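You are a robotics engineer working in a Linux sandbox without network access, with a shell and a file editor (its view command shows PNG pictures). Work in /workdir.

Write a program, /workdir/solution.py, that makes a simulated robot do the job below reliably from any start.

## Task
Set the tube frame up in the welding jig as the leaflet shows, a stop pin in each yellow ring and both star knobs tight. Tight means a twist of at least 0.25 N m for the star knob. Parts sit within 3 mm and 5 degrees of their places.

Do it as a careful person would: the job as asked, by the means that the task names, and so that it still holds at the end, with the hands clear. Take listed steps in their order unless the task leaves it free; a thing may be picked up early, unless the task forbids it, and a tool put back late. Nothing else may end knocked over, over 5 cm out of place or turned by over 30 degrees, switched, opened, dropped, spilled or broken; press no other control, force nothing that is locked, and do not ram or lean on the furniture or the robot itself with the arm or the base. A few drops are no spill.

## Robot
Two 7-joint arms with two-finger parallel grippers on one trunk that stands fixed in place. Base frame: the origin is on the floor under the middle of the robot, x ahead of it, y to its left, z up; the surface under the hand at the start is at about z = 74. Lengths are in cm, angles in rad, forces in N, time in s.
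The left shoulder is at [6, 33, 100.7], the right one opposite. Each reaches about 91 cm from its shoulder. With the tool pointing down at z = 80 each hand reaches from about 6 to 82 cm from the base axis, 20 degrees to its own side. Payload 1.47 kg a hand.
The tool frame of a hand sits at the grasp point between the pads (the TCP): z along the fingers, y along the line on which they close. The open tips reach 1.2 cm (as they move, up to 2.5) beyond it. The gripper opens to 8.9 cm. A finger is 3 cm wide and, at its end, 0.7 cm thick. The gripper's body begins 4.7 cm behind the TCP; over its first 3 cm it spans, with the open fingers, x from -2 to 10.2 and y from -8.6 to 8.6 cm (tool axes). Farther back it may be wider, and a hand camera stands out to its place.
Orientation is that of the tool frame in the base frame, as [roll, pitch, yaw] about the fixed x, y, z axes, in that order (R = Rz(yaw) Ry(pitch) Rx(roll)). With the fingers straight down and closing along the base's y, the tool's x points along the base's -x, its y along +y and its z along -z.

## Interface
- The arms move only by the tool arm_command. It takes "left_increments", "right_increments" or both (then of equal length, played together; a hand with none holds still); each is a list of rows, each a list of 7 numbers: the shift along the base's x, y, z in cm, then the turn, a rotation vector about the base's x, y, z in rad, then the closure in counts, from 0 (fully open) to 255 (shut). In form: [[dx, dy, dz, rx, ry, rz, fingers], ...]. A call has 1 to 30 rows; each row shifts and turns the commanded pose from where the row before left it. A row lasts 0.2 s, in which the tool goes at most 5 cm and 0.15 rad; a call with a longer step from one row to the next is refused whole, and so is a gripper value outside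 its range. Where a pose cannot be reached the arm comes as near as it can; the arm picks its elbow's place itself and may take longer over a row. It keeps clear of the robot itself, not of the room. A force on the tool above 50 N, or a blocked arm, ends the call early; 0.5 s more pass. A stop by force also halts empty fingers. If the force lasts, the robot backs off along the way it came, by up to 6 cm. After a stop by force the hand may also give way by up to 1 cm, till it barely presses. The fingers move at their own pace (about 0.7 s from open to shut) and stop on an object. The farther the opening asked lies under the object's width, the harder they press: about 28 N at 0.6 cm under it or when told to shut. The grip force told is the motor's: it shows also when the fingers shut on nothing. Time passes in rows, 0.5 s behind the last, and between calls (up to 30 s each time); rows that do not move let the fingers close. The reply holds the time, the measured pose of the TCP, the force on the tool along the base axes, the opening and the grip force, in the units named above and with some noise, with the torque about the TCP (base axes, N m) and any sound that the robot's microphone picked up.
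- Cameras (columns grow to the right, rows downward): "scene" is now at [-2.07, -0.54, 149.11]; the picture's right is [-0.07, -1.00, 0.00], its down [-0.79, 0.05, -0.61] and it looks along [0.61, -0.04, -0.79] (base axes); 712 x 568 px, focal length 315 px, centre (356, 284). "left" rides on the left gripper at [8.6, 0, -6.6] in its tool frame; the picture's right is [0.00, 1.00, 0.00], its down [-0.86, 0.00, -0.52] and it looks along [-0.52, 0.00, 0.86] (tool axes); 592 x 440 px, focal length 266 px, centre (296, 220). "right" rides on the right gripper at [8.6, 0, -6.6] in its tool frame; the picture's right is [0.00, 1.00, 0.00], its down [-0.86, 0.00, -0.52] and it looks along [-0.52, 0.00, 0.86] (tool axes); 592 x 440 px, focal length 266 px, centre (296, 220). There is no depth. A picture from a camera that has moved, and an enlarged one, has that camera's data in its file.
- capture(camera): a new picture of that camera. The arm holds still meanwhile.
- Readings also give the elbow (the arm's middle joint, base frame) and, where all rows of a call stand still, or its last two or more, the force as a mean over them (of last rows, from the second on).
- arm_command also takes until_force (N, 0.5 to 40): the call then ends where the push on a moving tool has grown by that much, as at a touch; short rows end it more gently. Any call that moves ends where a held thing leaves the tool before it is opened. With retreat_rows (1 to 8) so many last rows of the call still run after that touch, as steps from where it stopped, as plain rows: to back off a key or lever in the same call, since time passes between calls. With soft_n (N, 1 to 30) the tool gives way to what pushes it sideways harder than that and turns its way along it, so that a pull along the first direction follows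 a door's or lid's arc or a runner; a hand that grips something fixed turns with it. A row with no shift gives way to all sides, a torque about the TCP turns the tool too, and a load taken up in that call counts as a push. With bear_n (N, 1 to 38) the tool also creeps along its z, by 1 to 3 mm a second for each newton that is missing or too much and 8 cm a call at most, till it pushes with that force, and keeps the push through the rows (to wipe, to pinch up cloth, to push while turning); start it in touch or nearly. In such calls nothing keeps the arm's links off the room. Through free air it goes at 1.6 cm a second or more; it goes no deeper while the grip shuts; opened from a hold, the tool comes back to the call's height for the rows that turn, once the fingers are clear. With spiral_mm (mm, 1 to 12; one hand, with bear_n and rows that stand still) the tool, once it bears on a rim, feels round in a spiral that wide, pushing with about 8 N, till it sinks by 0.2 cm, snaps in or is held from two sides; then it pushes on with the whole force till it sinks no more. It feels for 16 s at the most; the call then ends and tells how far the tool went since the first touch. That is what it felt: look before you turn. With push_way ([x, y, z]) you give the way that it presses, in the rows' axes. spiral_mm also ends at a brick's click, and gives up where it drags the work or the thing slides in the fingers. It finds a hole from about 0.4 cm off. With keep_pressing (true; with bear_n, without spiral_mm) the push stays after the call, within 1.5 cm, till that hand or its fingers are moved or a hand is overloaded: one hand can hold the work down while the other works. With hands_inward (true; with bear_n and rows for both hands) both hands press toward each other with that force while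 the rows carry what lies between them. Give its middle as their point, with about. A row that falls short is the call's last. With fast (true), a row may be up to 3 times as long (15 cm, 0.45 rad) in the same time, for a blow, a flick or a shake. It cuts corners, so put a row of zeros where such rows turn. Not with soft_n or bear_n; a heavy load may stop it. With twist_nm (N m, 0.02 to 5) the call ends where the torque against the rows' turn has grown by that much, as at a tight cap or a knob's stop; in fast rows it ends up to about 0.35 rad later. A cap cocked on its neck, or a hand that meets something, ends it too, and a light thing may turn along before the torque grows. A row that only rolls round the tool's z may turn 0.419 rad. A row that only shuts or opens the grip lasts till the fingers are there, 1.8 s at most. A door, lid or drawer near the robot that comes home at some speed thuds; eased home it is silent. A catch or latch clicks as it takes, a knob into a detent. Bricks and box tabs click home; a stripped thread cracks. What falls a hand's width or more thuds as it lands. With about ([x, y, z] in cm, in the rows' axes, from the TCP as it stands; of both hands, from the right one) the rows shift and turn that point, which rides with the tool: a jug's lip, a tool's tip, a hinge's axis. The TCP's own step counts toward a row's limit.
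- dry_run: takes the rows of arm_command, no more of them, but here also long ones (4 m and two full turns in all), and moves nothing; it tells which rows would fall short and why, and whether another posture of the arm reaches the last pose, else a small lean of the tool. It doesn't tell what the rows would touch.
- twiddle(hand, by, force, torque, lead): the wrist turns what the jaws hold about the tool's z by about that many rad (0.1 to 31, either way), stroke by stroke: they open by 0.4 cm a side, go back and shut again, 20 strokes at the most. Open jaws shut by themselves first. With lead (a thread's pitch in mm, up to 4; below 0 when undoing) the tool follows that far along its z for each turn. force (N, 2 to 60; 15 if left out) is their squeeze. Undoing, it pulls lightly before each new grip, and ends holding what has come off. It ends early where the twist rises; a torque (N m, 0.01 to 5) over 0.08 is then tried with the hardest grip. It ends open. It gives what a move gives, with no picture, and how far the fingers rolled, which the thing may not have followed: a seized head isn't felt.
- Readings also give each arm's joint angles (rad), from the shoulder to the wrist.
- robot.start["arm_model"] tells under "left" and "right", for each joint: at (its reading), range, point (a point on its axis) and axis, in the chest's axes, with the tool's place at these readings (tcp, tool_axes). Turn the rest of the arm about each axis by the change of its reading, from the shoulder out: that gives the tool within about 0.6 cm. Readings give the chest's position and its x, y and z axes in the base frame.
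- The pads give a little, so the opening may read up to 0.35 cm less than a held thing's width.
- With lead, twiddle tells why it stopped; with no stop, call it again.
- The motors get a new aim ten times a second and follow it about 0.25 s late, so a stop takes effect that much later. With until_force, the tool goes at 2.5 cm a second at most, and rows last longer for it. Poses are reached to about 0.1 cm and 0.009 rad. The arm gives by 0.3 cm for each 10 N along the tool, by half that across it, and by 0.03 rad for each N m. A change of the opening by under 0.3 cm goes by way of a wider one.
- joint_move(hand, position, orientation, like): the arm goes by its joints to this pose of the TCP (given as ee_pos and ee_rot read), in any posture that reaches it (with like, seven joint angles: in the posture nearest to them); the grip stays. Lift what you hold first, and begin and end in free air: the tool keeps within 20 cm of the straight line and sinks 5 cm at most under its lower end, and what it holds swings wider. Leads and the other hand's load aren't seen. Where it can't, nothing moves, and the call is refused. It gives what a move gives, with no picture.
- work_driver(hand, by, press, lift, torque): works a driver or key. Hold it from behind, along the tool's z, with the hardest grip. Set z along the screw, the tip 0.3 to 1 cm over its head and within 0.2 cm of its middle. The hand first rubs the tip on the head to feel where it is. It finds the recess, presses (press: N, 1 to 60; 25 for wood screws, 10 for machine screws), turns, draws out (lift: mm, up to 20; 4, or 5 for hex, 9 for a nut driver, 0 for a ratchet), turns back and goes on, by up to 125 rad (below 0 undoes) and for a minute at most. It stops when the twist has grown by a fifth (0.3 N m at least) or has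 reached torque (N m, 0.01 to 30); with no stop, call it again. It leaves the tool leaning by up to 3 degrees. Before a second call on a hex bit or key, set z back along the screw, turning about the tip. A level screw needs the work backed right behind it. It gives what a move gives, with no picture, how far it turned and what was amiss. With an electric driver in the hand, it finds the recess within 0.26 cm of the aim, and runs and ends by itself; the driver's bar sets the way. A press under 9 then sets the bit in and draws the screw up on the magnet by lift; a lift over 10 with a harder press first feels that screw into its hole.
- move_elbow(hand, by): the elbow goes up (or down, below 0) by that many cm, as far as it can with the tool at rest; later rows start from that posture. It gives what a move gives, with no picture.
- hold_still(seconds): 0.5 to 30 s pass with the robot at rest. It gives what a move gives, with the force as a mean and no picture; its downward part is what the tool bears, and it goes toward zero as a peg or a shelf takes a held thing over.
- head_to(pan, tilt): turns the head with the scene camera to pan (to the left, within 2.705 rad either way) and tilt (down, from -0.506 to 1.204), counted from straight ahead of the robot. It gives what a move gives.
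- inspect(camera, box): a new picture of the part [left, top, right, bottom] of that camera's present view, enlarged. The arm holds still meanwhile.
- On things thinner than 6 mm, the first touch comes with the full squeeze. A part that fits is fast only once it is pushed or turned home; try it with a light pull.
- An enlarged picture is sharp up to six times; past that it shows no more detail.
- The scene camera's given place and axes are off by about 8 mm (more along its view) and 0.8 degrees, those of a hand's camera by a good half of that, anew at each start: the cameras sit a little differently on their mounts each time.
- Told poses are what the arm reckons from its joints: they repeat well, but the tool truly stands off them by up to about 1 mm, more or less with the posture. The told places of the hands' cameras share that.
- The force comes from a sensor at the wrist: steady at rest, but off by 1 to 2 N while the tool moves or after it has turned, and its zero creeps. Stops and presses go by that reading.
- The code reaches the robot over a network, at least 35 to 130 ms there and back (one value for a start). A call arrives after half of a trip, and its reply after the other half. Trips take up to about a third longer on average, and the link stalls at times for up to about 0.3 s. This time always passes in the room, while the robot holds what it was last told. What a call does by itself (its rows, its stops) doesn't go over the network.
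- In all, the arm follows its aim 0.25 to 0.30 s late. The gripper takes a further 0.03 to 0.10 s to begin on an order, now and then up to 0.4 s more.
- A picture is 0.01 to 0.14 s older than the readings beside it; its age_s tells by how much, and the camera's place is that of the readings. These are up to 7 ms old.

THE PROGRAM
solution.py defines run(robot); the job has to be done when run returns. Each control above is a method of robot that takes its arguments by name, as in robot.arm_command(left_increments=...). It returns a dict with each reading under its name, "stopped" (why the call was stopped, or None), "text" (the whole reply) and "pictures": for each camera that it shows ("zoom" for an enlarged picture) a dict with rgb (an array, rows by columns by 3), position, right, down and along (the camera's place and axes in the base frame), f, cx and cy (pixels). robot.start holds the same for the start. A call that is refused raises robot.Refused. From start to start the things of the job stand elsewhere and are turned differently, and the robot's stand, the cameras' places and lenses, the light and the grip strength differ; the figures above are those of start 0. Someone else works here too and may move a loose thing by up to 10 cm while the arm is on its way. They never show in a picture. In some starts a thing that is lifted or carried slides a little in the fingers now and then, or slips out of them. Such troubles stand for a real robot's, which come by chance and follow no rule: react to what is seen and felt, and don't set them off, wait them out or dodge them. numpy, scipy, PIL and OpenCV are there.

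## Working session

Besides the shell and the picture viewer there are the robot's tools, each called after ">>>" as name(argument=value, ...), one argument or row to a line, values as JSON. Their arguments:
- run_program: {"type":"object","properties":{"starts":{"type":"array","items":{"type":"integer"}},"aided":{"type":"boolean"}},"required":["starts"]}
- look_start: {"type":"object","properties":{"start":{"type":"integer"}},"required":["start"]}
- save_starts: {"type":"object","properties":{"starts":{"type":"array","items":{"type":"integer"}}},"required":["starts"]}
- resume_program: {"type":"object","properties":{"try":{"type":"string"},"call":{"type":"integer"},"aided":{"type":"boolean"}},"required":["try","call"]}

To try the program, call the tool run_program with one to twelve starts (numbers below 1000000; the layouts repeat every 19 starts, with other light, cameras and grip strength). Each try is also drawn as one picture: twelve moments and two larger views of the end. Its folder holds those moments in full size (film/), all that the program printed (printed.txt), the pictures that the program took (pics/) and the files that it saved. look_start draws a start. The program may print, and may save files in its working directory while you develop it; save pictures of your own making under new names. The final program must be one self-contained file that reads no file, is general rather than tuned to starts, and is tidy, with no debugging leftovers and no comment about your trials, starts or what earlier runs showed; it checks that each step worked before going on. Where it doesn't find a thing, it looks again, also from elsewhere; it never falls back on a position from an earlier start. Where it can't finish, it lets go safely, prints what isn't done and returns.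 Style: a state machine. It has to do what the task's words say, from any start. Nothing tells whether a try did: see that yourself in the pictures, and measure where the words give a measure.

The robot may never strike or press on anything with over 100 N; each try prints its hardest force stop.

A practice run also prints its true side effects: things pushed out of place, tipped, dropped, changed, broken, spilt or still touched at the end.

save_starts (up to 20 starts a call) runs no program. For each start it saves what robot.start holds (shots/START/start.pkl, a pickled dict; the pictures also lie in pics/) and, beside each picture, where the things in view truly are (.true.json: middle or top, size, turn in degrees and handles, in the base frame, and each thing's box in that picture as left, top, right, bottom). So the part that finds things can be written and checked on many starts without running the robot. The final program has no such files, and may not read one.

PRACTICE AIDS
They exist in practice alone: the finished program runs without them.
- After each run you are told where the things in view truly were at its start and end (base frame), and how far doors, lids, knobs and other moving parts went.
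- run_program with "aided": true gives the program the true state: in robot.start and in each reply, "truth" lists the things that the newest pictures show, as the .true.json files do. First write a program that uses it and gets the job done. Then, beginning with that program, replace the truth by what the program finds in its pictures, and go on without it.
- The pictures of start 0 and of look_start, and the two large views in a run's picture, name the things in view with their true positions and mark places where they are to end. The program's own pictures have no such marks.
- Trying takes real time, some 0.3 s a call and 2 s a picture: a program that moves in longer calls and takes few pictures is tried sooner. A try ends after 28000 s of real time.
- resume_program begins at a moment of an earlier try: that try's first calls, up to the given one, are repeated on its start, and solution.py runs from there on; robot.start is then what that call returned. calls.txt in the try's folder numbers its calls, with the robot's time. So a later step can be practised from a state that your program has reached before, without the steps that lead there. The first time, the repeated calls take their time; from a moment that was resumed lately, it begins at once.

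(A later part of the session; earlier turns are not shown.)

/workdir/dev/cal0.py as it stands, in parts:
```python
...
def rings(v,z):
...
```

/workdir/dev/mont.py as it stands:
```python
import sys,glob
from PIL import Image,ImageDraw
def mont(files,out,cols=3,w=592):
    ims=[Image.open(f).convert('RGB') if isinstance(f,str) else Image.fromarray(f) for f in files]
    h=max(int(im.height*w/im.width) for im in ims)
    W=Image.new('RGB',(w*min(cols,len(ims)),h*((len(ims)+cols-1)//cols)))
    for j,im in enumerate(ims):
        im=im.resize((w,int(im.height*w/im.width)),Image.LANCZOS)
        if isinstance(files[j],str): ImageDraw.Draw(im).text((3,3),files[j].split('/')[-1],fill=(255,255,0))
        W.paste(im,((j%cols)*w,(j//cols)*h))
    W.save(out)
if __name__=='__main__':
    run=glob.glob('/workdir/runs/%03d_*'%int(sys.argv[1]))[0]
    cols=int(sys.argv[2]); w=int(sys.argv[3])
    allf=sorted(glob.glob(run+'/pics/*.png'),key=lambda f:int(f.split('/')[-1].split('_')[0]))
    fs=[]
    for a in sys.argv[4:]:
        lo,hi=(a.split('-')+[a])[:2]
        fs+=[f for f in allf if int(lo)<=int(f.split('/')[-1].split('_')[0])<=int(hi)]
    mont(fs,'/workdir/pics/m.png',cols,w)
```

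>>> run_program(
  starts=[13,14,15,16,17,18],
  aided=true,
)

```text
start 13: the program ran to its end; ended at 70 s after 52 calls; force stops 0; side effects: none; picture: runs/011_start13/film.png
truly, at the start (base frame, cm): stop pin middle [47.3, 5.6, 76.0], turned -85.0 degrees; stop pin middle [48.6, 43.1, 76.0], turned 127.0 degrees; stop pin middle [38.8, 16.4, 76.0], turned -101.0 degrees; stop pin middle [40.5, 22.7, 76.0], turned -125.0 degrees; stop pin middle [40.4, 10.5, 76.0], turned -140.0 degrees; stop pin middle [64.2, 22.3, 76.0], turned 34.0 degrees; stop pin middle [32.0, 23.3, 76.0], turned 1.0 degrees; stop pin middle [64.8, 47.9, 76.0], turned -6.0 degrees; stop pin middle [78.1, 10.6, 76.0], turned 153.0 degrees; stop pin middle [77.4, 46.5, 76.0], turned 72.0 degrees; long mitred tube middle [75.0, -36.6, 75.2], turned 2.0 degrees; short mitred tube middle [42.1, -2.6, 75.2], turned 90.0 degrees; clamp bar middle [58.3, 37.6, 74.6], turned -84.0 degrees; long mitred tube middle [69.2, -29.9, 75.2], turned -4.0 degrees; short mitred tube middle [60.1, -48.6, 75.2], turned 42.0 degrees; clamp bar middle [52.8, 51.9, 74.6], turned -109.0 degrees
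truly, at the end (base frame, cm): stop pin middle [47.3, 5.6, 76.0], turned -85.0 degrees; stop pin middle [48.6, 43.1, 76.0], turned 127.0 degrees; stop pin middle [38.8, 16.4, 76.0], turned -101.0 degrees; stop pin middle [40.5, 22.7, 76.0], turned -125.0 degrees; stop pin middle [40.4, 10.5, 76.0], turned -140.0 degrees; stop pin middle [64.2, 22.3, 76.0], turned 34.0 degrees; stop pin middle [32.0, 23.3, 76.0], turned 1.0 degrees; stop pin middle [64.8, 47.9, 76.0], turned -6.0 degrees; stop pin middle [78.1, 10.6, 76.0], turned 153.0 degrees; stop pin middle [77.4, 46.5, 76.0], turned 72.0 degrees; long mitred tube middle [75.0, -36.6, 75.2], turned 2.0 degrees; short mitred tube middle [42.1, -2.6, 75.2], turned 90.0 degrees; clamp bar middle [58.3, 37.6, 74.6], turned -84.0 degrees; long mitred tube middle [69.2, -29.9, 75.2], turned -4.0 degrees; short mitred tube middle [60.1, -48.6, 75.2], turned 42.0 degrees; clamp bar middle [52.8, 51.9, 74.6], turned -109.0 degrees

start 14: the program ran to its end; ended at 70 s after 52 calls; force stops 0; side effects: none; picture: runs/011_start14/film.png
truly, at the start (base frame, cm): stop pin middle [76.9, 42.3, 76.0], turned -44.0 degrees; stop pin middle [45.8, 42.1, 76.0], turned 44.0 degrees; stop pin middle [44.4, 48.0, 76.0], turned -21.0 degrees; stop pin middle [40.5, 14.7, 76.0], turned 50.0 degrees; stop pin middle [75.6, 18.5, 76.0], turned 78.0 degrees; stop pin middle [77.4, 47.1, 76.0], turned -21.0 degrees; stop pin middle [51.5, 52.0, 76.0], turned 112.0 degrees; stop pin middle [43.6, -4.2, 76.0], turned 112.0 degrees; stop pin middle [71.9, 43.9, 76.0], turned 16.0 degrees; stop pin middle [89.6, 35.5, 76.0], turned -63.0 degrees; long mitred tube middle [62.3, -26.4, 75.2], turned 0.0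 degrees; short mitred tube middle [53.5, -37.3, 75.2], turned -2.0 degrees; clamp bar middle [58.9, 37.6, 74.6], turned -100.0 degrees; long mitred tube middle [64.6, -32.0, 75.2], turned -1.0 degrees; short mitred tube middle [56.2, -49.1, 75.2], turned 32.0 degrees; clamp bar middle [59.3, 44.7, 74.6], turned -94.0 degrees
truly, at the end (base frame, cm): stop pin middle [76.9, 42.3, 76.0], turned -44.0 degrees; stop pin middle [45.8, 42.1, 76.0], turned 44.0 degrees; stop pin middle [44.4, 48.0, 76.0], turned -21.0 degrees; stop pin middle [40.5, 14.7, 76.0], turned 50.0 degrees; stop pin middle [75.6, 18.5, 76.0], turned 78.0 degrees; stop pin middle [77.4, 47.1, 76.0], turned -21.0 degrees; stop pin middle [51.5, 52.0, 76.0], turned 112.0 degrees; stop pin middle [43.6, -4.2, 76.0], turned 112.0 degrees; stop pin middle [71.9, 43.9, 76.0], turned 16.0 degrees; stop pin middle [89.6, 35.5, 76.0], turned -63.0 degrees; long mitred tube middle [62.3, -26.4, 75.2], turned 0.0 degrees; short mitred tube middle [53.5, -37.3, 75.2], turned -2.0 degrees; clamp bar middle [58.9, 37.6, 74.6], turned -100.0 degrees; long mitred tube middle [64.6, -32.0, 75.2], turned -1.0 degrees; short mitred tube middle [56.2, -49.1, 75.2], turned 32.0 degrees; clamp bar middle [59.3, 44.7, 74.6], turned -94.0 degrees

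start 15: the program ran to its end; ended at 74 s after 52 calls; force stops 0; side effects: none; picture: runs/011_start15/film.png
truly, at the start (base frame, cm): stop pin middle [40.5, -2.2, 76.0], turned -42.0 degrees; stop pin middle [36.6, 9.8, 76.0], turned 147.0 degrees; stop pin middle [41.3, 40.5, 76.0], turned -88.0 degrees; stop pin middle [71.9, 48.8, 76.0], turned 105.0 degrees; stop pin middle [75.5, 42.4, 76.0], turned -168.0 degrees; stop pin middle [64.0, 31.2, 76.0], turned -37.0 degrees; stop pin middle [76.9, 5.7, 76.0], turned 159.0 degrees; stop pin middle [33.3, 16.4, 76.0], turned -74.0 degrees; stop pin middle [77.4, 16.3, 76.0], turned -85.0 degrees; stop pin middle [68.7, 31.8, 75.5], turned 167.0 degrees; long mitred tube middle [64.5, -15.5, 75.2], turned 0.0 degrees; short mitred tube middle [48.3, -30.9, 75.2], turned -7.0 degrees; clamp bar middle [59.0, 47.7, 74.6], turned -99.0 degrees; long mitred tube middle [68.0, -21.2, 75.2], turned -178.0 degrees; short mitred tube middle [71.1, -37.7, 75.2], turned -130.0 degrees; clamp bar middle [56.8, 62.3, 74.6], turned -98.0 degrees
truly, at the end (base frame, cm): stop pin middle [40.5, -2.2, 76.0], turned -42.0 degrees; stop pin middle [36.6, 9.8, 76.0], turned 147.0 degrees; stop pin middle [41.3, 40.5, 76.0], turned -88.0 degrees; stop pin middle [71.9, 48.8, 76.0], turned 105.0 degrees; stop pin middle [75.5, 42.4, 76.0], turned -168.0 degrees; stop pin middle [64.0, 31.2, 76.0], turned -37.0 degrees; stop pin middle [76.9, 5.7, 76.0], turned 159.0 degrees; stop pin middle [33.3, 16.4, 76.0], turned -74.0 degrees; stop pin middle [77.4, 16.3, 76.0], turned -85.0 degrees; stop pin middle [68.7, 31.8, 75.5], turned 167.0 degrees; long mitred tube middle [64.5, -15.5, 75.2],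 turned 0.0 degrees; short mitred tube middle [48.3, -30.9, 75.2], turned -7.0 degrees; clamp bar middle [59.0, 47.7, 74.6], turned -99.0 degrees; long mitred tube middle [68.0, -21.2, 75.2], turned -178.0 degrees; short mitred tube middle [71.1, -37.7, 75.2], turned -130.0 degrees; clamp bar middle [56.8, 62.3, 74.6], turned -98.0 degrees

start 16: the program ran to its end; ended at 68 s after 52 calls; force stops 0; side effects: none; picture: runs/011_start16/film.png
truly, at the start (base frame, cm): stop pin middle [42.2, 4.1, 76.0], turned 152.0 degrees; stop pin middle [76.4, 25.9, 76.0], turned 122.0 degrees; stop pin middle [34.5, 7.5, 76.0], turned -76.0 degrees; stop pin middle [33.1, 29.2, 76.0], turned -178.0 degrees; stop pin middle [43.0, 23.5, 76.0], turned 6.0 degrees; stop pin middle [69.8, 37.7, 76.0], turned 170.0 degrees; stop pin middle [35.2, 20.3, 76.0], turned 149.0 degrees; stop pin middle [64.6, 49.8, 76.0], turned 54.0 degrees; stop pin middle [87.9, 31.1, 76.0], turned 122.0 degrees; stop pin middle [44.8, 42.7, 76.0], turned -116.0 degrees; long mitred tube middle [68.2, -24.6, 75.2], turned 0.0 degrees; short mitred tube middle [55.0, -40.1, 75.2], turned -23.0 degrees; clamp bar middle [56.2, 36.4, 74.6], turned -89.0 degrees; long mitred tube middle [64.5, -31.3, 75.2], turned 0.0 degrees; short mitred tube middle [32.5, -16.0, 75.2], turned -59.0 degrees; clamp bar middle [60.3, 43.1, 74.6], turned -89.0 degrees
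truly, at the end (base frame, cm): stop pin middle [42.2, 4.1, 76.0], turned 152.0 degrees; stop pin middle [76.4, 25.9, 76.0], turned 122.0 degrees; stop pin middle [34.5, 7.5, 76.0], turned -76.0 degrees; stop pin middle [33.1, 29.2, 76.0], turned -178.0 degrees; stop pin middle [43.0, 23.5, 76.0], turned 6.0 degrees; stop pin middle [69.8, 37.7, 76.0], turned 170.0 degrees; stop pin middle [35.2, 20.3, 76.0], turned 149.0 degrees; stop pin middle [64.6, 49.8, 76.0], turned 54.0 degrees; stop pin middle [87.9, 31.1, 76.0], turned 122.0 degrees; stop pin middle [44.8, 42.7, 76.0], turned -116.0 degrees; long mitred tube middle [68.2, -24.6, 75.2], turned 0.0 degrees; short mitred tube middle [55.0, -40.1, 75.2], turned -23.0 degrees; clamp bar middle [56.2, 36.4, 74.6], turned -89.0 degrees; long mitred tube middle [64.5, -31.3, 75.2], turned 0.0 degrees; short mitred tube middle [32.5, -16.0, 75.2], turned -59.0 degrees; clamp bar middle [60.3, 43.1, 74.6], turned -89.0 degrees

start 17: the program ran to its end; ended at 68 s after 52 calls; force stops 0; side effects: none; picture: runs/011_start17/film.png
truly, at the start (base frame, cm): stop pin middle [41.6, -7.4, 76.0], turned -84.0 degrees; stop pin middle [37.7, 21.3, 76.0], turned -100.0 degrees; stop pin middle [47.5, -5.5, 76.0], turned -91.0 degrees; stop pin middle [40.0, 1.8, 76.0], turned -173.0 degrees; stop pin middle [44.3, 11.2, 76.0], turned 165.0 degrees; stop pin middle [86.7, 30.4, 76.0], turned 116.0 degrees; stop pin middle [72.7, 15.9, 76.0], turned -79.0 degrees; stop pin middle [43.3, 26.4, 76.0], turned 83.0 degrees; stop pin middle [59.8, 16.2, 76.0], turned -75.0 degrees; stop pin middle [39.4, 11.4, 76.0], turned -107.0 degrees; long mitred tube middle [61.5, -31.3, 75.2], turned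 -1.0 degrees; short mitred tube middle [36.7, -49.4, 75.2], turned -145.0 degrees; clamp bar middle [54.2, 48.0, 74.6], turned -80.0 degrees; long mitred tube middle [65.0, -35.8, 75.2], turned 0.0 degrees; short mitred tube middle [66.1, -56.3, 75.2], turned -173.0 degrees; clamp bar middle [53.5, 37.5, 74.6], turned 96.0 degrees
truly, at the end (base frame, cm): stop pin middle [41.6, -7.4, 76.0], turned -84.0 degrees; stop pin middle [37.7, 21.3, 76.0], turned -100.0 degrees; stop pin middle [47.5, -5.5, 76.0], turned -91.0 degrees; stop pin middle [40.0, 1.8, 76.0], turned -173.0 degrees; stop pin middle [44.3, 11.2, 76.0], turned 165.0 degrees; stop pin middle [86.7, 30.4, 76.0], turned 116.0 degrees; stop pin middle [72.7, 15.9, 76.0], turned -79.0 degrees; stop pin middle [43.3, 26.4, 76.0], turned 83.0 degrees; stop pin middle [59.8, 16.2, 76.0], turned -75.0 degrees; stop pin middle [39.4, 11.4, 76.0], turned -107.0 degrees; long mitred tube middle [61.5, -31.3, 75.2], turned -1.0 degrees; short mitred tube middle [36.7, -49.4, 75.2], turned -145.0 degrees; clamp bar middle [54.2, 48.0, 74.6], turned -80.0 degrees; long mitred tube middle [65.0, -35.8, 75.2], turned 0.0 degrees; short mitred tube middle [66.1, -56.3, 75.2], turned -173.0 degrees; clamp bar middle [53.5, 37.5, 74.6], turned 96.0 degrees

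start 18: the program ran to its end; ended at 67 s after 52 calls; force stops 0; side effects: none; picture: runs/011_start18/film.png
truly, at the start (base frame, cm): stop pin middle [43.8, 28.4, 76.0], turned -65.0 degrees; stop pin middle [66.1, 21.2, 76.0], turned 91.0 degrees; stop pin middle [46.1, 4.4, 75.1], turned 108.0 degrees; stop pin middle [40.4, -5.8, 76.0], turned -126.0 degrees; stop pin middle [43.1, 9.4, 76.0], turned -92.0 degrees; stop pin middle [37.2, 9.5, 76.0], turned 73.0 degrees; stop pin middle [75.3, 13.3, 76.4], turned -41.0 degrees; stop pin middle [85.2, 27.8, 76.0], turned -29.0 degrees; stop pin middle [90.0, 26.4, 76.0], turned 158.0 degrees; stop pin middle [40.6, 36.3, 76.0], turned -132.0 degrees; long mitred tube middle [62.3, -24.7, 75.2], turned 4.0 degrees; short mitred tube middle [47.8, -51.1, 75.2], turned -16.0 degrees; clamp bar middle [58.0, 37.1, 74.6], turned -85.0 degrees; long mitred tube middle [67.3, -33.1, 75.2], turned 0.0 degrees; short mitred tube middle [61.3, -41.6, 75.2], turned -7.0 degrees; clamp bar middle [66.1, 53.2, 74.6], turned -55.0 degrees
truly, at the end (base frame, cm): stop pin middle [43.8, 28.4, 76.0], turned -65.0 degrees; stop pin middle [66.1, 21.2, 76.0], turned 91.0 degrees; stop pin middle [46.1, 4.4, 75.1], turned 108.0 degrees; stop pin middle [40.4, -5.8, 76.0], turned -126.0 degrees; stop pin middle [43.1, 9.4, 76.0], turned -92.0 degrees; stop pin middle [37.2, 9.5, 76.0], turned 73.0 degrees; stop pin middle [75.3, 13.3, 76.4], turned -41.0 degrees; stop pin middle [85.2, 27.8, 76.0], turned -29.0 degrees; stop pin middle [90.0, 26.4, 76.0], turned 158.0 degrees; stop pin middle [40.6, 36.3, 76.0], turned -132.0 degrees; long mitred tube middle [62.3, -24.7, 75.2], turned 4.0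 degrees; short mitred tube middle [47.8, -51.1, 75.2], turned -16.0 degrees; clamp bar middle [58.0, 37.1, 74.6], turned -85.0 degrees; long mitred tube middle [67.3, -33.1, 75.2], turned 0.0 degrees; short mitred tube middle [61.3, -41.6, 75.2], turned -7.0 degrees; clamp bar middle [66.1, 53.2, 74.6], turned -55.0 degrees
```

```bash
cd /workdir; ls runs
```

```text
002_start0
003_start8
005_start0
006_start0
007_start0
008_start0
009_start1
010_start0
010_start10
010_start11
010_start12
010_start2
010_start3
010_start4
010_start5
010_start6
010_start7
010_start8
010_start9
011_start13
011_start14
011_start15
011_start16
011_start17
011_start18
```

```bash
cd /workdir && mkdir -p src data && for d in runs/009_* runs/010_* runs/011_*; do s=${d##*start}; mv $d/log.pkl data/survey$s.pkl; rm -rf $d/pics; done
cat > src/a_base.py <<'E'
"""Set the tube frame up in the welding jig.

A state machine surveys the bench, then fetches and fits the parts in the
leaflet's order: stop pins, long tubes, short tubes, cross tube, clamp bars and
star knobs.  Everything is located by matching the outlines of its known shape
to the edges in the pictures.  Lengths are in cm and poses are 4 x 4 matrices.
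"""

import itertools
from dataclasses import dataclass, field, replace
from enum import Enum, auto
from functools import cached_property, lru_cache

import cv2
import numpy as np
from scipy.optimize import least_squares
from scipy.spatial import ConvexHull
from scipy.spatial.transform import Rotation

# --------------------------------------------------------------------------
# Geometry
# --------------------------------------------------------------------------

X, Y, Z = np.eye(3)


def unit(v):
    v = np.asarray(v, float)
    return v / np.maximum(np.linalg.norm(v, axis=-1, keepdims=True), 1e-9)


def wrap(angle, period=2 * np.pi):
    return (angle + period / 2) % period - period / 2


def heading(v):
    return np.arctan2(v[..., 1], v[..., 0])


def turn(rotvec):
    return cv2.Rodrigues(np.asarray(rotvec, float))[0]


def turn_between(a, b):
    """The shortest rotation that takes the unit vector a to b."""
    axis = np.cross(a, b)
    return turn(unit(axis) * np.arctan2(np.linalg.norm(axis), a @ b))


def rotvec_of(matrix):
    return Rotation.from_matrix(matrix).as_rotvec()


def pose_at(position, rotation=np.eye(3)):
    pose = np.eye(4)
    pose[:3, :3], pose[:3, 3] = rotation, position
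    return pose


def inverse(pose):
    back = pose[:3, :3].T
    return pose_at(-back @ pose[:3, 3], back)


def carry(pose, points):
    return np.asarray(points) @ pose[:3, :3].T + pose[:3, 3]


def shifted(pose, shift):
    return pose_at(pose[:3, 3] + shift, pose[:3, :3])


def nudged(pose, twist):
    """The pose shifted by twist[:3] and turned about its origin by twist[3:]."""
    return pose_at(pose[:3, 3] + twist[:3], turn(twist[3:]) @ pose[:3, :3])


def apart(a, b):
    return float(np.linalg.norm(a[:3, 3] - b[:3, 3]))


def tool_axes(yaw, tilt=0.0):
    """Fingers down, camera toward yaw; tilt swings the tips the same way."""
    return turn(Z * yaw) @ turn(-Y * tilt) @ np.diag([1.0, -1.0, -1.0])


def freedoms(shifts=(), turns=()):
    """Twists along which a fit may move a pose, each as long as its range."""
    none = np.zeros(3)
    return np.array([np.r_[s, none] for s in shifts] + [np.r_[none, t] for t in turns])


def ring_of(radius, z, count=32, centre=(0.0, 0.0)):
    angles = np.arange(count) * 2 * np.pi / count
    return np.c_[centre[0] + radius * np.cos(angles), centre[1] + radius * np.sin(angles), np.full(count, z)]


def lathe(profile, count=32, centre=(0.0, 0.0)):
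    return np.array([ring_of(radius, z, count, centre) for z, radius in profile])


def block(xs, ys, zs):
    corners = [(xs[0], ys[0]), (xs[1], ys[0]), (xs[1], ys[1]), (xs[0], ys[1])]
    return np.array([[(x, y, z) for x, y in corners] for z in zs], float)


class Hull:
    """A convex solid, as the planes that bound it."""

    def __init__(self, planes, corners):
        self.planes, self.corners = planes, corners
        self.low, self.high = corners.min(0), corners.max(0)

    @classmethod
    def around(cls, points):
        points = np.reshape(points, (-1, 3))
        hull = ConvexHull(points)
        return cls(np.unique(hull.equations.round(4), axis=0), points[hull.vertices])

    def at(self, pose):
        return Hull(self.planes @ inverse(pose), carry(pose, self.corners))

    def distance(self, points):
        return (points @ self.planes[:, :3].T + self.planes[:, 3]).max(-1)

    def hides(self, eye, points, grow=-0.03):
        start = self.planes[:, :3] @ eye + self.planes[:, 3] - grow
        rate = (points - eye) @ self.planes[:, :3].T
        cross = -start / np.where(abs(rate) < 1e-9, 1e-9, rate)
        enter = np.where(rate < 0, cross, 0).max(-1)
        leave = np.where(rate >= 0, cross, 1).min(-1)
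        return enter < leave


class Shape:
    """A solid made of lofts (stacks of closed sections), with its edges sampled.

    marks are (closed curve, outward normal) pairs for holes and paint.
    """

    def __init__(self, lofts, step, marks=(), coarse=None):
        self.pieces = [Hull.around(loft) for loft in lofts]
        self.hulls = [Hull.around(loft) for loft in coarse] if coarse else self.pieces
        edges = [(*edge, i) for i, loft in enumerate(lofts) for edge in self._edges(loft)]
        for curve, normal in marks:
            edges += [(a, b, normal, normal, True, -1) for a, b in zip(curve, np.roll(curve, -1, 0))]
        rows = []
        for a, b, first, second, sharp, piece in edges:
            length = np.linalg.norm(b - a)
            count = int(np.clip(round(length / step), 1, 24))
            for along in (np.arange(count) + 0.5) / count:
                weight = min(length / count, 2 * step)
                rows.append((a + (b - a) * along, (b - a) / length, first, second, sharp, piece, weight))
        (self.points, self.tangents, self.first, self.second,
         self.sharp, self.piece, self.weights) = map(np.array, zip(*rows))

    @staticmethod
    def _edges(loft):
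        ahead = np.roll(loft, -1, 1)
        sides = unit(np.cross(ahead[1:] - loft[:-1], loft[1:] - ahead[:-1]))
        caps = [unit(np.cross(loft[k], ahead[k]).sum(0)) * sign for k, sign in ((0, -1), (-1, 1))]
        count = loft.shape[1]
        faces = np.concatenate([[[caps[0]] * count], sides, [[caps[1]] * count]])
        for k, j in itertools.product(range(len(loft)), range(count)):
            below, above = faces[k, j], faces[k + 1, j]
            yield loft[k, j], ahead[k, j], below, above, below @ above < 0.6
            if k + 1 < len(loft):
                before, after = sides[k, j - 1], sides[k, j]
                yield loft[k, j], loft[k + 1, j], before, after, before @ after < 0.6

    def outline(self, pose, eye):
        """Points, directions and weights of the edges that show from eye."""
        eye = carry(inverse(pose), eye)
        sight = eye - self.points
        first = np.einsum("ij,ij->i", sight, self.first) > 0
        second = np.einsum("ij,ij->i", sight, self.second) > 0
        chosen = np.flatnonzero((first != second) | (self.sharp & first))
        if len(self.pieces) > 1:
            for i, piece in enumerate(self.pieces):
                chosen = chosen[(self.piece[chosen] == i) | ~piece.hides(eye, self.points[chosen])]
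        return carry(pose, self.points[chosen]), self.tangents[chosen] @ pose[:3, :3].T, self.weights[chosen]

    def solids(self, pose):
        return [hull.at(pose) for hull in self.hulls]

    def drop(self, rotation):
        """How far the lowest point lies under the origin."""
        return -min((piece.corners @ rotation[2]).min() for piece in self.pieces)


E
cat > src/b_shapes.py <<'E'
# --------------------------------------------------------------------------
# The things of the job
# --------------------------------------------------------------------------

PLATE_HEIGHT = 3.15
RING_RADIUS = 1.57
STUD_HEIGHT = 5.6
TUBE = 2.5
RINGS = np.array([(10, -12.5, 0), (10, 12.5, 0), (5, -17.5, 0), (5, 17.5, 0), (0, -2.5, 0),
                  (0, 2.5, 0), (-5, -17.5, 0), (-5, 17.5, 0), (-10, -12.5, 0), (-10, 12.5, 0)])
STUDS = [(0, -7.5), (0, 7.5)]
HOLES = [(x, y) for x in range(-10, 11, 5) for y in np.arange(-17.5, 18, 5) if (x, y) not in STUDS]
RACK_HOLES = [(4.8 * i, y) for i in range(-2, 3) for y in (-2.4, 2.4)]


def tube_shape(length, mitre):
    """A square tube along x; a mitred one has its long side toward -y."""
    def loft(corner, steps):
        section = []
        for quarter, (sy, sz) in enumerate(((1, 1), (-1, 1), (-1, -1), (1, -1))):
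            for angle in (quarter + np.linspace(0, 1, steps)) * np.pi / 2:
                section.append((sy * (TUBE / 2 - corner) + corner * np.cos(angle),
                                sz * (TUBE / 2 - corner) + corner * np.sin(angle)))
        section = np.array(section)
        reach = length / 2 - mitre * (section[:, 0] + TUBE / 2)
        return np.array([np.c_[-reach, section], np.c_[reach, section]])
    return Shape([loft(0.25, 3)], 0.2, coarse=[loft(0.0, 1)])


def knob_shape():
    """Five lobes, the first toward x, over a round hub; the origin is in the head."""
    def star(z, inset, count=60):
        angles = np.arange(count) * 2 * np.pi / count
        return ring_of(2.03 + 0.17 * np.cos(5 * angles) - inset, z, count)
    head = np.array([star(-0.6, 0.15), star(-0.45, 0), star(0.45, 0), star(0.6, 0.15)])
    hub = [(-1.75, 1.0), (-0.6, 1.0)]
    return Shape([head, lathe(hub)], 0.2,
                 marks=[(ring_of(0.52, 0.6, 16), Z), (ring_of(0.52, -1.75, 16), -Z)],
                 coarse=[np.array([star(-0.6, 0, 20), star(0.6, 0, 20)]), lathe(hub, 8)])


def pin_shape():
    head = [(0.0, 1.2), (1.3, 1.2), (2.0, 0.9)]
    shank = [(-2.1, 0.6), (-1.85, 0.78), (0.0, 0.78)]
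    return Shape([lathe(head), lathe(shank)], 0.15, coarse=[lathe(head, 10), lathe([(-2.1, 0.8), (0, 0.8)], 8)])


PLATE = Shape([block((-12.5, 12.5), (-20, 20), (-PLATE_HEIGHT, 0))]
              + [lathe([(0, 0.4), (STUD_HEIGHT, 0.4)], 8, stud) for stud in STUDS], 1.0)
RACK = Shape([block((-11.9, 11.9), (-4.7, 4.7), (0, 2.9))], 0.5,
             marks=[(ring_of(0.82, 2.9, 10, hole), Z) for hole in RACK_HOLES])

E
cat > src/c_view.py <<'E'
# --------------------------------------------------------------------------
# Pictures
# --------------------------------------------------------------------------


class View:
    """A picture with its camera; mount corrects the camera's told place."""

    def __init__(self, picture, mount, screens=()):
        left, _, right = np.linalg.svd([picture["right"], picture["down"], picture["along"]])
        told = left @ right
        self.picture, self.rgb, self.screens = picture, picture["rgb"], list(screens)
        self.eye = np.asarray(picture["position"]) + mount[:3] @ told
        self.axes = turn(mount[3:]) @ told
        self.f = picture["f"]
        self.centre = np.array([picture["cx"], picture["cy"]]) - 0.5
        self.size = np.array(self.rgb.shape[1::-1])

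    def project(self, points):
        local = (points - self.eye) @ self.axes.T
        return local[..., :2] / np.maximum(local[..., 2:], 0.1) * self.f + self.centre

    def on_level(self, pixels, z):
        flat = (np.asarray(pixels, float) - self.centre) / self.f
        rays = flat @ self.axes[:2] + self.axes[2]
        return self.eye + rays * (z - self.eye[2]) / np.minimum(rays[..., 2:], -1e-3)

    def scale(self, point):
        """Pixels per cm at that point."""
        return self.f / max((point - self.eye) @ self.axes[2], 1.0)

    def frames(self, points, border=3):
        pixels = self.project(points)
        return ((pixels > border) & (pixels < self.size - 1 - border)).all(-1)

    def shows(self, points, solids=()):
        """Which points are in the picture, behind neither robot nor solids."""
        seen = self.frames(points)
        for hull, grow in [(h, 0.12) for h in self.screens] + [(h, -0.06) for h in solids]:
            if seen.any():
                seen[seen] = ~hull.hides(self.eye, points[seen], grow)
        return seen

    @staticmethod
    def sample(image, pixels):
        grid = pixels.reshape(-1, pixels.shape[-2], 2).astype(np.float32)
        values = cv2.remap(image, grid, None, cv2.INTER_LINEAR, borderMode=cv2.BORDER_REPLICATE)
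        return values.reshape(pixels.shape[:-1] + image.shape[2:])

    @cached_property
    def tones(self):
        """Log brightness, redness and blueness of every pixel."""
        red, green, blue = cv2.split(np.log(cv2.GaussianBlur(self.rgb.astype(np.float32), (0, 0), 0.8) + 12))
        return cv2.merge([(red + green + blue) / 3, red - green, blue - green])


def fit_circle(points):
    flat = points[:, :2]
    x, y, k = np.linalg.lstsq(np.c_[2 * flat, np.ones(len(flat))], (flat ** 2).sum(1), rcond=None)[0]
    radius = np.sqrt(max(k + x * x + y * y, 0))
    return np.array([x, y]), radius, np.linalg.norm(flat - (x, y), axis=1).std()


def ring_pixels(view, z):
    """Where the middles of the whole yellow rings lie in the picture."""
    _, redness, blueness = cv2.split(view.tones)
    yellow = (blueness + 1.5 * np.maximum(redness - 0.15, 0) < -0.62) & (abs(redness - 0.1) < 0.3)
    spokes = ring_of(1.0, 0, 48)
    radii = np.linspace(RING_RADIUS - 0.3, RING_RADIUS + 0.35, 40)
    found = []
    for contour in cv2.findContours(yellow.astype(np.uint8), cv2.RETR_EXTERNAL, cv2.CHAIN_APPROX_NONE)[0]:
        if len(contour) < 20:
            continue
        middle, radius, spread = fit_circle(view.on_level(contour[:, 0], z))
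        if abs(radius - RING_RADIUS) > 0.35 or spread > 0.08:
            continue
        reach = radii * (radius + 0.03) / RING_RADIUS
        rays = np.r_[middle, z] + spokes[:, None] * reach[:, None]
        if not view.frames(rays, 0).all():
            continue
        red = view.sample(view.rgb[..., 0].astype(np.float32), view.project(rays))
        inner, outer = red[:, :4].mean(1, keepdims=True), red[:, -4:].mean(1, keepdims=True)
        rim = reach[0] + ((red - outer) / np.maximum(inner - outer, 1)).mean(1) * np.ptp(reach)
        middle, _, spread = fit_circle(middle + spokes[:, :2] * rim[:, None])
        if spread < 0.03:
            found.append(view.project(np.r_[middle, z]))
    return np.reshape(found, (-1, 2))


def match_rings(points):
    """The plate pose that puts its rings on most of these points, or None."""
    best, best_score = None, 4.0
    for (a, b), (i, j) in itertools.product(itertools.combinations(points, 2), itertools.permutations(RINGS, 2)):
        span = np.linalg.norm(j - i)
        yaw = wrap(heading(b - a) - heading(j - i))
        if span > 15 and abs(np.linalg.norm(b - a) / span - 1) < 0.06 and abs(yaw) <= np.pi / 2:
            rotation = turn(Z * yaw)
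            pose = pose_at((a + b - rotation @ (i + j)) / 2, rotation)
            misses = np.linalg.norm(carry(pose, RINGS)[:, None] - points, axis=2).min(1)
            score = np.exp(-(misses / 1.5) ** 2).sum()
            if score > best_score:
                best, best_score = pose, score
    return best


def calibrate(pictures, plate, slack):
    """Fit a camera's mount and the plate's pose (within slack cm) to the rings.

    Gives mount, pose and the error left in pixels, or None for too few rings.
    """
    mount, error = np.zeros(6), None
    first = plate
    for _ in range(2):
        sightings = []
        for picture in pictures:
            view = View(picture, mount)
            pixels = ring_pixels(view, plate[2, 3])
            gaps = np.linalg.norm(view.on_level(pixels, plate[2, 3])[:, None] - carry(plate, RINGS), axis=2)
            close = gaps.min(1) < 2.4
            sightings.append((picture, pixels[close], RINGS[gaps.argmin(1)[close]]))
        count = sum(len(pixels) for _, pixels, _ in sightings)
        if count < 5:
            return None

        def moved(x):
            return nudged(first, np.r_[x[6:9], 0, 0, x[9]])

        def misses(x):
            seen = [(View(p, x[:6]).project(carry(moved(x), rings)) - pixels).ravel() for p, pixels, rings in sightings]
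            return np.concatenate(seen + [0.2 * x / [0.8, 0.8, 1.5, 0.012, 0.012, 0.012, slack, slack, slack, slack / 20]])

        result = least_squares(misses, np.zeros(10), loss="soft_l1", f_scale=0.6, x_scale="jac")
        mount, plate = result.x[:6], moved(result.x)
        error = np.sqrt(np.mean(result.fun[:2 * count] ** 2))
    return mount, plate, error


E
cat > dev/lib.py <<'E'
import glob,sys,pickle,time
sys.path.insert(0,'/workdir/dev')
for _f in sorted(glob.glob('/workdir/src/*.py')):
    exec(compile(open(_f).read(),_f,'exec'))
from mont import mont
from meas import ortho
np.set_printoptions(precision=2,suppress=True,linewidth=170)
E
cat > dev/t_cal.py <<'E'
from lib import *
out={}
for s in range(19):
    L=pickle.load(open(f'data/survey{s}.pkl','rb'));truth=L.pop()
    sc=[l[2] for l in L if l[0]=='scene'][1:]
    pts=np.concatenate([View(p,np.zeros(6)).on_level(ring_pixels(View(p,np.zeros(6)),77.15),77.15) for p in sc])
    plate=match_rings(pts);o={}
    for h in('left','right'):
        o[h]=calibrate([l[2] for l in L if l[0]==h][:5],plate,3)
    mean=pose_at((o['left'][1][:3,3]+o['right'][1][:3,3])/2,turn(Z*(heading(o['left'][1][:3,0])+heading(o['right'][1][:3,0]))/2))
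    o['scene']=calibrate(sc,mean,.01);o['truth']=truth;out[s]=o
    print(s,len(pts),mean[:3,3],'yaw %.2f %.2f'%tuple(np.degrees(heading(o[h][1][:3,0])) for h in('left','right')),'L-R',o['left'][1][:3,3]-o['right'][1][:3,3],'e',*['%.2f'%o[h][2] for h in('left','right','scene')],[(t['centre'][:2],t['yaw'],t['size'][:2]) for t in truth if t['name'][:3] in('squ','sta')])
pickle.dump(out,open('data/cal.pkl','wb'))
E
python3 dev/t_cal.py
```

```text
0 22 [61.57 -5.41 77.21] yaw 0.35 0.65 L-R [-0.11  0.2  -0.01] e 0.28 0.38 0.03 []
1 22 [61.54 -5.6  77.23] yaw -0.49 0.24 L-R [ 0.26  0.01 -0.22] e 0.26 0.20 0.08 []
2 23 [ 61.49 -10.39  77.26] yaw 0.33 -0.23 L-R [-0.24  0.13 -0.1 ] e 0.22 0.15 0.05 []
3 22 [ 61.46 -10.47  77.26] yaw 0.01 0.10 L-R [-0.16 -0.07 -0.08] e 0.11 0.08 0.04 []
4 19 [61.51 -5.47 77.24] yaw -0.41 -0.18 L-R [-0.35  0.21 -0.2 ] e 0.20 0.22 0.03 []Traceback (most recent call last):
  File "/workdir/dev/t_cal.py", line 12, in <module>
    print(s,len(pts),mean[:3,3],'yaw %.2f %.2f'%tuple(np.degrees(heading(o[h][1][:3,0])) for h in('left','right')),'L-R',o['left'][1][:3,3]-o['right'][1][:3,3],'e',*['%.2f'%o[h][2] for h in('left','right','scene')],[(t['centre'][:2],t['yaw'],t['size'][:2]) for t in truth if t['name'][:3] in('squ','sta')])
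                                                                                                                                                                             ~~~~^^^
TypeError: 'NoneType' object is not subscriptable
```

```bash
cd /workdir && cat > dev/t_col.py <<'E'
from lib import *
for s in range(19):
    L=pickle.load(open(f'data/survey{s}.pkl','rb'));truth=L.pop()
    row=[]
    for c,i in(('scene',5),('left',4),('right',4)):
        v=View([l[2] for l in L if l[0]==c][i],np.zeros(6))
        hsv=cv2.cvtColor(v.rgb,cv2.COLOR_RGB2HSV);t=v.tones
        y=t[...,2]+t[...,1];m=y<np.percentile(y,.4)
        w=np.median(View([l[2] for l in L if l[0]==c][2 if c=='scene' else 5 if c=='right' else 6],np.zeros(6)).tones.reshape(-1,3),0)
        row+=[c[0],np.median(t[m],0),w]
    print(s,*row)
E
python3 dev/t_col.py
```

```text
0 s [ 5.02  0.18 -1.07] [ 4.99  0.14 -0.19] l [ 5.09  0.12 -1.04] [ 4.76  0.07 -0.17] r [ 5.03  0.13 -1.  ] [ 4.77  0.06 -0.11]
1 s [ 4.97  0.15 -1.15] [ 4.96  0.11 -0.24] l [ 4.93  0.16 -1.11] [ 4.76  0.12 -0.22] r [ 5.    0.17 -1.1 ] [ 4.76  0.11 -0.19]
2 s [ 5.14  0.11 -1.04] [ 5.14  0.06 -0.15] l [ 5.16  0.11 -1.02] [ 4.82  0.07 -0.17] r [ 4.93  0.13 -1.04] [ 4.8   0.06 -0.13]
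3 s [ 4.95  0.2  -1.14] [ 4.97  0.15 -0.23] l [ 5.    0.16 -1.11] [ 4.71  0.13 -0.22] r [ 4.9   0.19 -1.1 ] [ 4.74  0.12 -0.19]
4 s [ 4.92  0.17 -1.11] [ 4.9   0.13 -0.21] l [ 4.9   0.17 -1.03] [ 4.65  0.13 -0.18] r [ 4.86  0.16 -1.06] [ 4.61  0.09 -0.14]
5 s [ 4.84  0.15 -1.03] [ 4.81  0.1  -0.15] l [ 4.91  0.14 -0.99] [ 4.66  0.09 -0.15] r [ 4.94  0.13 -1.  ] [ 4.76  0.06 -0.11]
6 s [ 4.96  0.2  -1.08] [ 4.96  0.16 -0.18] l [ 4.98  0.17 -1.03] [ 4.65  0.12 -0.17] r [ 4.76  0.17 -1.02] [ 4.56  0.11 -0.12]
7 s [ 5.05  0.19 -1.16] [ 5.06  0.16 -0.27] l [ 5.09  0.1  -1.  ] [ 4.82  0.09 -0.21] r [ 5.07  0.18 -1.08] [ 4.72  0.13 -0.2 ]
8 s [ 4.88  0.16 -1.06] [ 4.91  0.11 -0.17] l [ 4.95  0.15 -1.06] [ 4.65  0.11 -0.18] r [ 4.88  0.16 -1.04] [ 4.69  0.1  -0.14]
9 s [ 4.89  0.16 -1.1 ] [ 4.82  0.11 -0.21] l [ 4.9   0.15 -1.07] [ 4.76  0.1  -0.2 ] r [ 4.82  0.19 -1.11] [ 4.75  0.13 -0.18]
10 s [ 5.05  0.15 -1.05] [ 4.99  0.11 -0.16] l [ 4.95  0.17 -1.05] [ 4.67  0.12 -0.16] r [ 4.87  0.17 -1.01] [ 4.65  0.11 -0.13]
11 s [ 5.05  0.17 -1.1 ] [ 5.05  0.12 -0.22] l [ 4.91  0.15 -1.03] [ 4.71  0.1  -0.16] r [ 4.89  0.15 -1.07] [ 4.71  0.1  -0.18]
12 s [ 4.94  0.18 -1.06] [ 4.94  0.13 -0.17] l [ 4.99  0.19 -1.04] [ 4.75  0.14 -0.16] r [ 4.94  0.2  -1.04] [ 4.65  0.13 -0.13]
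13 s [ 4.93  0.19 -1.11] [ 4.86  0.15 -0.21] l [ 5.02  0.18 -1.04] [ 4.67  0.14 -0.17] r [ 4.95  0.17 -1.03] [ 4.76  0.11 -0.14]
14 s [ 4.92  0.18 -1.12] [ 4.87  0.14 -0.22] l [ 4.99  0.18 -1.06] [ 4.77  0.13 -0.23] r [ 5.02  0.24 -1.11] [ 4.76  0.17 -0.2 ]
15 s [ 4.83  0.18 -1.1 ] [ 4.78  0.14 -0.2 ] l [ 4.79  0.2  -1.06] [ 4.61  0.15 -0.19] r [ 4.72  0.21 -1.11] [ 4.25  0.08 -0.1 ]
16 s [ 4.91  0.19 -1.14] [ 4.87  0.15 -0.23] l [ 5.06  0.12 -1.05] [ 4.8   0.08 -0.2 ] r [ 5.03  0.16 -1.06] [ 4.83  0.1  -0.18]
17 s [ 4.87  0.19 -1.12] [ 4.85  0.16 -0.21] l [ 5.05  0.18 -1.03] [ 4.86  0.16 -0.2 ] r [ 4.98  0.18 -1.07] [ 4.88  0.13 -0.18]
18 s [ 4.91  0.17 -1.12] [ 4.88  0.13 -0.21] l [ 4.97  0.2  -1.08] [ 4.72  0.16 -0.23] r [ 4.9   0.17 -1.1 ] [ 4.72  0.11 -0.18]
```

```bash
cd /workdir && cat > dev/t.py <<'E'
from lib import *
L=pickle.load(open(f'data/survey5.pkl','rb'));truth=L.pop()
sc=[l[2] for l in L if l[0]=='scene'][1:]
pts=np.concatenate([View(p,np.zeros(6)).on_level(ring_pixels(View(p,np.zeros(6)),77.15),77.15) for p in sc])
print(len(pts),match_rings(pts))
ims=[]
for s,h in((5,'left'),(5,'right'),(0,'left'),(0,'right')):
    L=pickle.load(open(f'data/survey{s}.pkl','rb'));truth=L.pop()
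    p=[l[2] for l in L if l[0]==h][4]
    ims.append((255*(p['rgb'][255:,:]/255)**.6).astype(np.uint8))
mont(ims,'pics/m.png',2,900)
E
python3 dev/t.py
```

```text
20 [[ 1.    0.01  0.   59.12]
 [-0.01  1.    0.   -6.67]
 [ 0.    0.    1.   77.15]
 [ 0.    0.    0.    1.  ]]
```

View /workdir/pics/m.png

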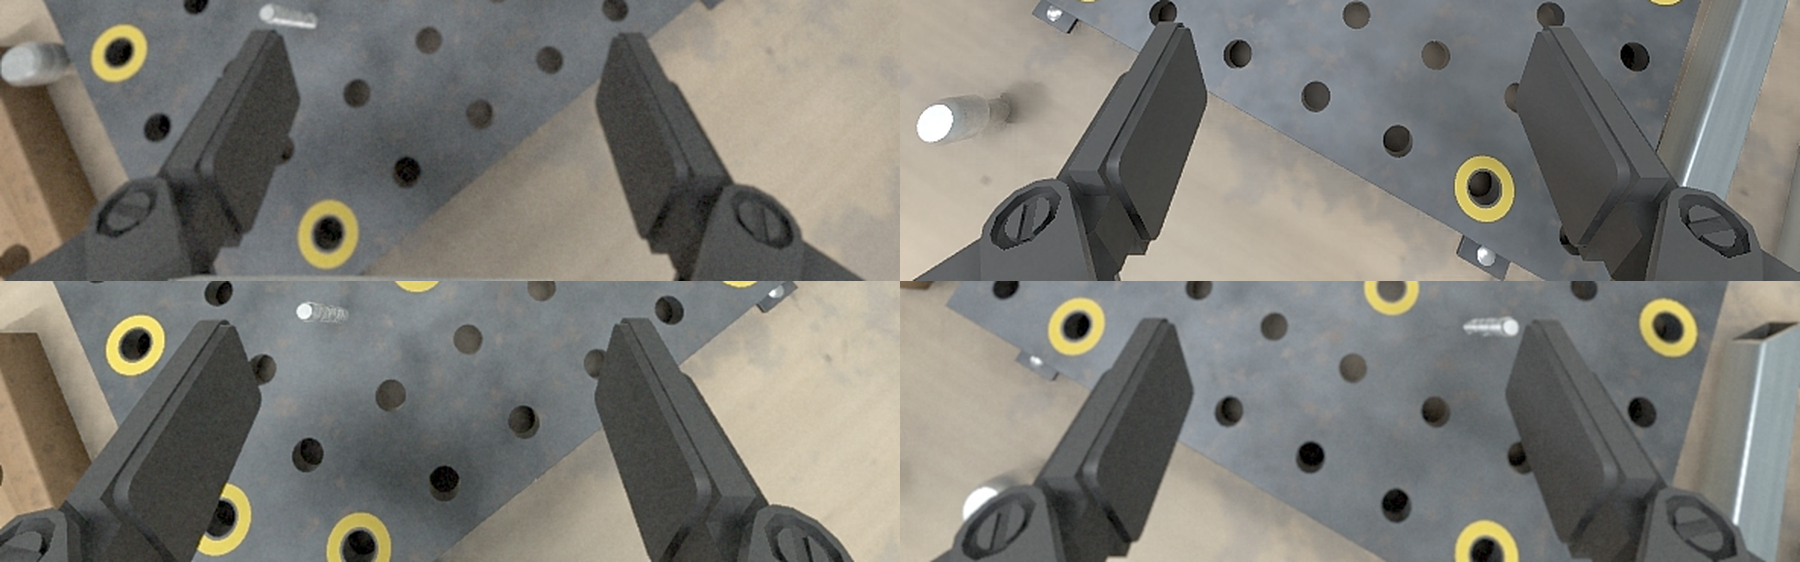

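```bash
cd /workdir && python3 - <<'E'
s=open('src/c_view.py').read()
s=s.replace('''        return cv2.merge([(red + green + blue) / 3, red - green, blue - green])

''','''        return cv2.merge([(red + green + blue) / 3, red - green, blue - green])

    @cached_property
    def contrast(self):
        """Brightness and two colour differences without their slow changes, in units of the grain."""
        red, green, blue = cv2.split(self.rgb.astype(np.float32))
        image = cv2.merge([(red + green + blue) / 3, red - blue, red + blue - 2 * green])
        image = cv2.GaussianBlur(image, (0, 0), 1.0) - 0.8 * cv2.GaussianBlur(image, (0, 0), 4.0)
        grain = np.median(abs(image[2:] - image[:-2])[::3, ::3], axis=(0, 1)) / 2
        return image / np.maximum(grain, 0.1).astype(np.float32)

    def project_edges(self, points, tangents):
        """Pixels of the points, and unit normals of their edges in the picture."""
        pixels = self.project(points)
        return pixels, unit(self.project(points + 0.01 * tangents) - pixels)[:, ::-1] * (-1, 1)

    def edges_across(self, pixels, normals, reach, keep=6):
        """Offsets (pixels) and strengths (0 to 1) of the best edges on each normal."""
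        steps = np.arange(-int(reach) - 2, int(reach) + 3)
        lanes = normals[:, None, None, ::-1] * (1, -1) * np.array([-2.0, 0, 2.0])[:, None, None]
        strip = self.sample(self.contrast, pixels[:, None, None] + lanes + normals[:, None, None] * steps[:, None])
        across = np.linalg.norm((strip[:, :, 2:] - strip[:, :, :-2]).mean(1), axis=2) / 2
        along = np.linalg.norm(strip[:, 2, 2:-2] - strip[:, 0, 2:-2], axis=2) / 4
        before, here, after = across[:, :-2], across[:, 1:-1], across[:, 2:]
        echo = ECHO * cv2.dilate(here, np.ones((1, 13), np.uint8))
        strength = edge_strength(np.maximum(here - echo, 0), along) * ((here >= before) & (here > after))
        offset = steps[2:-2] + np.clip((after - before) / np.maximum(4 * here - 2 * (before + after), 1e-6), -0.5, 0.5)
        best = np.argsort(-strength, axis=1)[:, :keep]
        return np.take_along_axis(offset, best, 1), np.take_along_axis(strength, best, 1)


ECHO = 0.25


def edge_strength(across, along):
    return across ** 2 / (across ** 2 + 4 * along ** 2 + 9)

''',1)
open('src/c_view.py','w').write(s)
E
cat > dev/t.py <<'E'
from lib import *
def pad_edges(k):
    zt,xw,yi,yo,xn,zn=k;P=[];T=[];G=[]
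    for sg in(1,-1):
        for g,(a,b,n) in enumerate((((-1.1,yi,zt),(1.1,yi,zt),6),((-xw,yi,zt-.5),(-xw,yi,zt-3.2),6),((xn,yo,zt-.5),(xn,yo,zt-3.2),8),((xn,yi+.3,zn),(xn,yo-.15,zn),3))):
            p=np.linspace(a,b,n)*[1,sg,1];P+=list(p);T+=[unit(p[1]-p[0])]*n;G+=[g]*n
    return np.array(P),np.array(T),np.array(G)
k0=np.array([1.2,1.55,4.46,5.15,1.6,1.15]);obs=[]
for s in range(19):
    L=pickle.load(open(f'data/survey{s}.pkl','rb'));truth=L.pop()
    for h in('left','right'):
        ls=[l for l in L if l[0]==h][:5];ps=[l[2] for l in ls]
        pts=np.concatenate([View(p,np.zeros(6)).on_level(ring_pixels(View(p,np.zeros(6)),77.15),77.15) for p in ps[:2]])
        m,pl_,e=calibrate(ps,match_rings(pts),3)
        st=ls[0][3];tool=pose_at(st[h+'_ee_pos'],Rotation.from_euler('xyz',st[h+'_ee_rot']).as_matrix())
        v=View(dict(ps[0],rgb=np.max([p['rgb'] for p in ps],0)),m)
        if s<2:
            v0=View(ps[0],0*m);print(carry(inverse(tool),v0.eye),(v0.axes@tool[:3,:3]).ravel()*100,v0.f)
        obs.append((v,tool,m))
pickle.dump([(o[0].picture,o[1],o[2]) for o in obs],open('data/fing.pkl','wb'))
for it in range(3):
    D=[]
    for v,tool,m in obs:
        P,T,G=pad_edges(k0);px,n=v.project_edges(carry(tool,P),T@tool[:3,:3].T);o,w=v.edges_across(px,n,7)
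        D.append((px+n*o[:,:1],n))
    def res(k):
        P=pad_edges(k)[0];return np.concatenate([((v.project(carry(tool,P))-d)*n).sum(1) for (v,tool,m),(d,n) in zip(obs,D)]+[(k-[1.2,1.55,4.46,5.15,1.6,1.15])*20])
    r=least_squares(res,k0,loss='soft_l1');k0=r.x;print(k0*100,np.median(abs(r.fun)))
R=r.fun[:-6].reshape(len(obs),-1);print(np.median(R,0));print(R.std(0))
print('mount sd',np.std([o[2] for o in obs],0)*[1,1,1,100,100,100],np.mean([o[2] for o in obs],0)*[1,1,1,100,100,100],np.max(np.abs([o[2] for o in obs]),0)*[1,1,1,100,100,100])
E
python3 dev/t.py
```

```text
[ 8.5   0.01 -6.59] [ -0.27 100.    -0.1  -85.68  -0.28 -51.57 -51.57  -0.06  85.68] 265.5
[ 8.71  0.08 -6.65] [ -0.12 100.    -0.11 -85.55  -0.16 -51.79 -51.79   0.03  85.55] 265.5
[ 8.74 -0.07 -6.63] [  0.07 100.    -0.03 -85.64   0.05 -51.64 -51.64   0.06  85.64] 265.5
[ 8.56  0.01 -6.69] [  0.13 100.    -0.18 -85.54   0.02 -51.79 -51.79   0.22  85.54] 265.5
[158.65 218.21 476.57 581.99  70.25 188.23] 1.8772416707483235
[164.88 228.75 481.21 596.24  52.83 203.34] 2.047658920351997
[159.84 222.6  478.53 606.03  40.19 216.8 ] 2.0064688699215756
[-0.55 -0.55 -0.57 -0.46 -1.23 -1.07  0.52  0.58  0.6   0.55  0.49  0.64 -1.22 -1.2  -0.85  0.88  1.04  1.14  1.24  1.36 -0.92  0.52  0.68 -0.54 -0.36 -0.47 -0.67  0.33
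  0.37  0.6   0.67  0.65  0.67  0.7   0.73  1.77  1.83  1.86  0.05  0.1   0.14 -0.02 -0.1   1.5  -0.34 -0.44]
[2.31 2.31 2.36 2.36 2.63 3.63 2.16 2.23 2.33 2.42 2.52 2.67 2.55 2.63 2.81 2.58 2.82 2.85 2.96 2.97 4.12 2.47 2.42 2.13 2.19 2.2  2.26 2.6  4.14 2.39 2.46 2.56 2.67
 2.79 2.92 3.05 3.15 3.32 3.2  3.19 3.34 3.27 3.4  3.75 2.5  2.91]
mount sd [0.29 0.29 0.54 0.33 0.66 0.52] [ 0.   -0.03  0.14  0.03  0.05  0.28] [0.58 0.7  1.28 0.81 2.   1.48]
```

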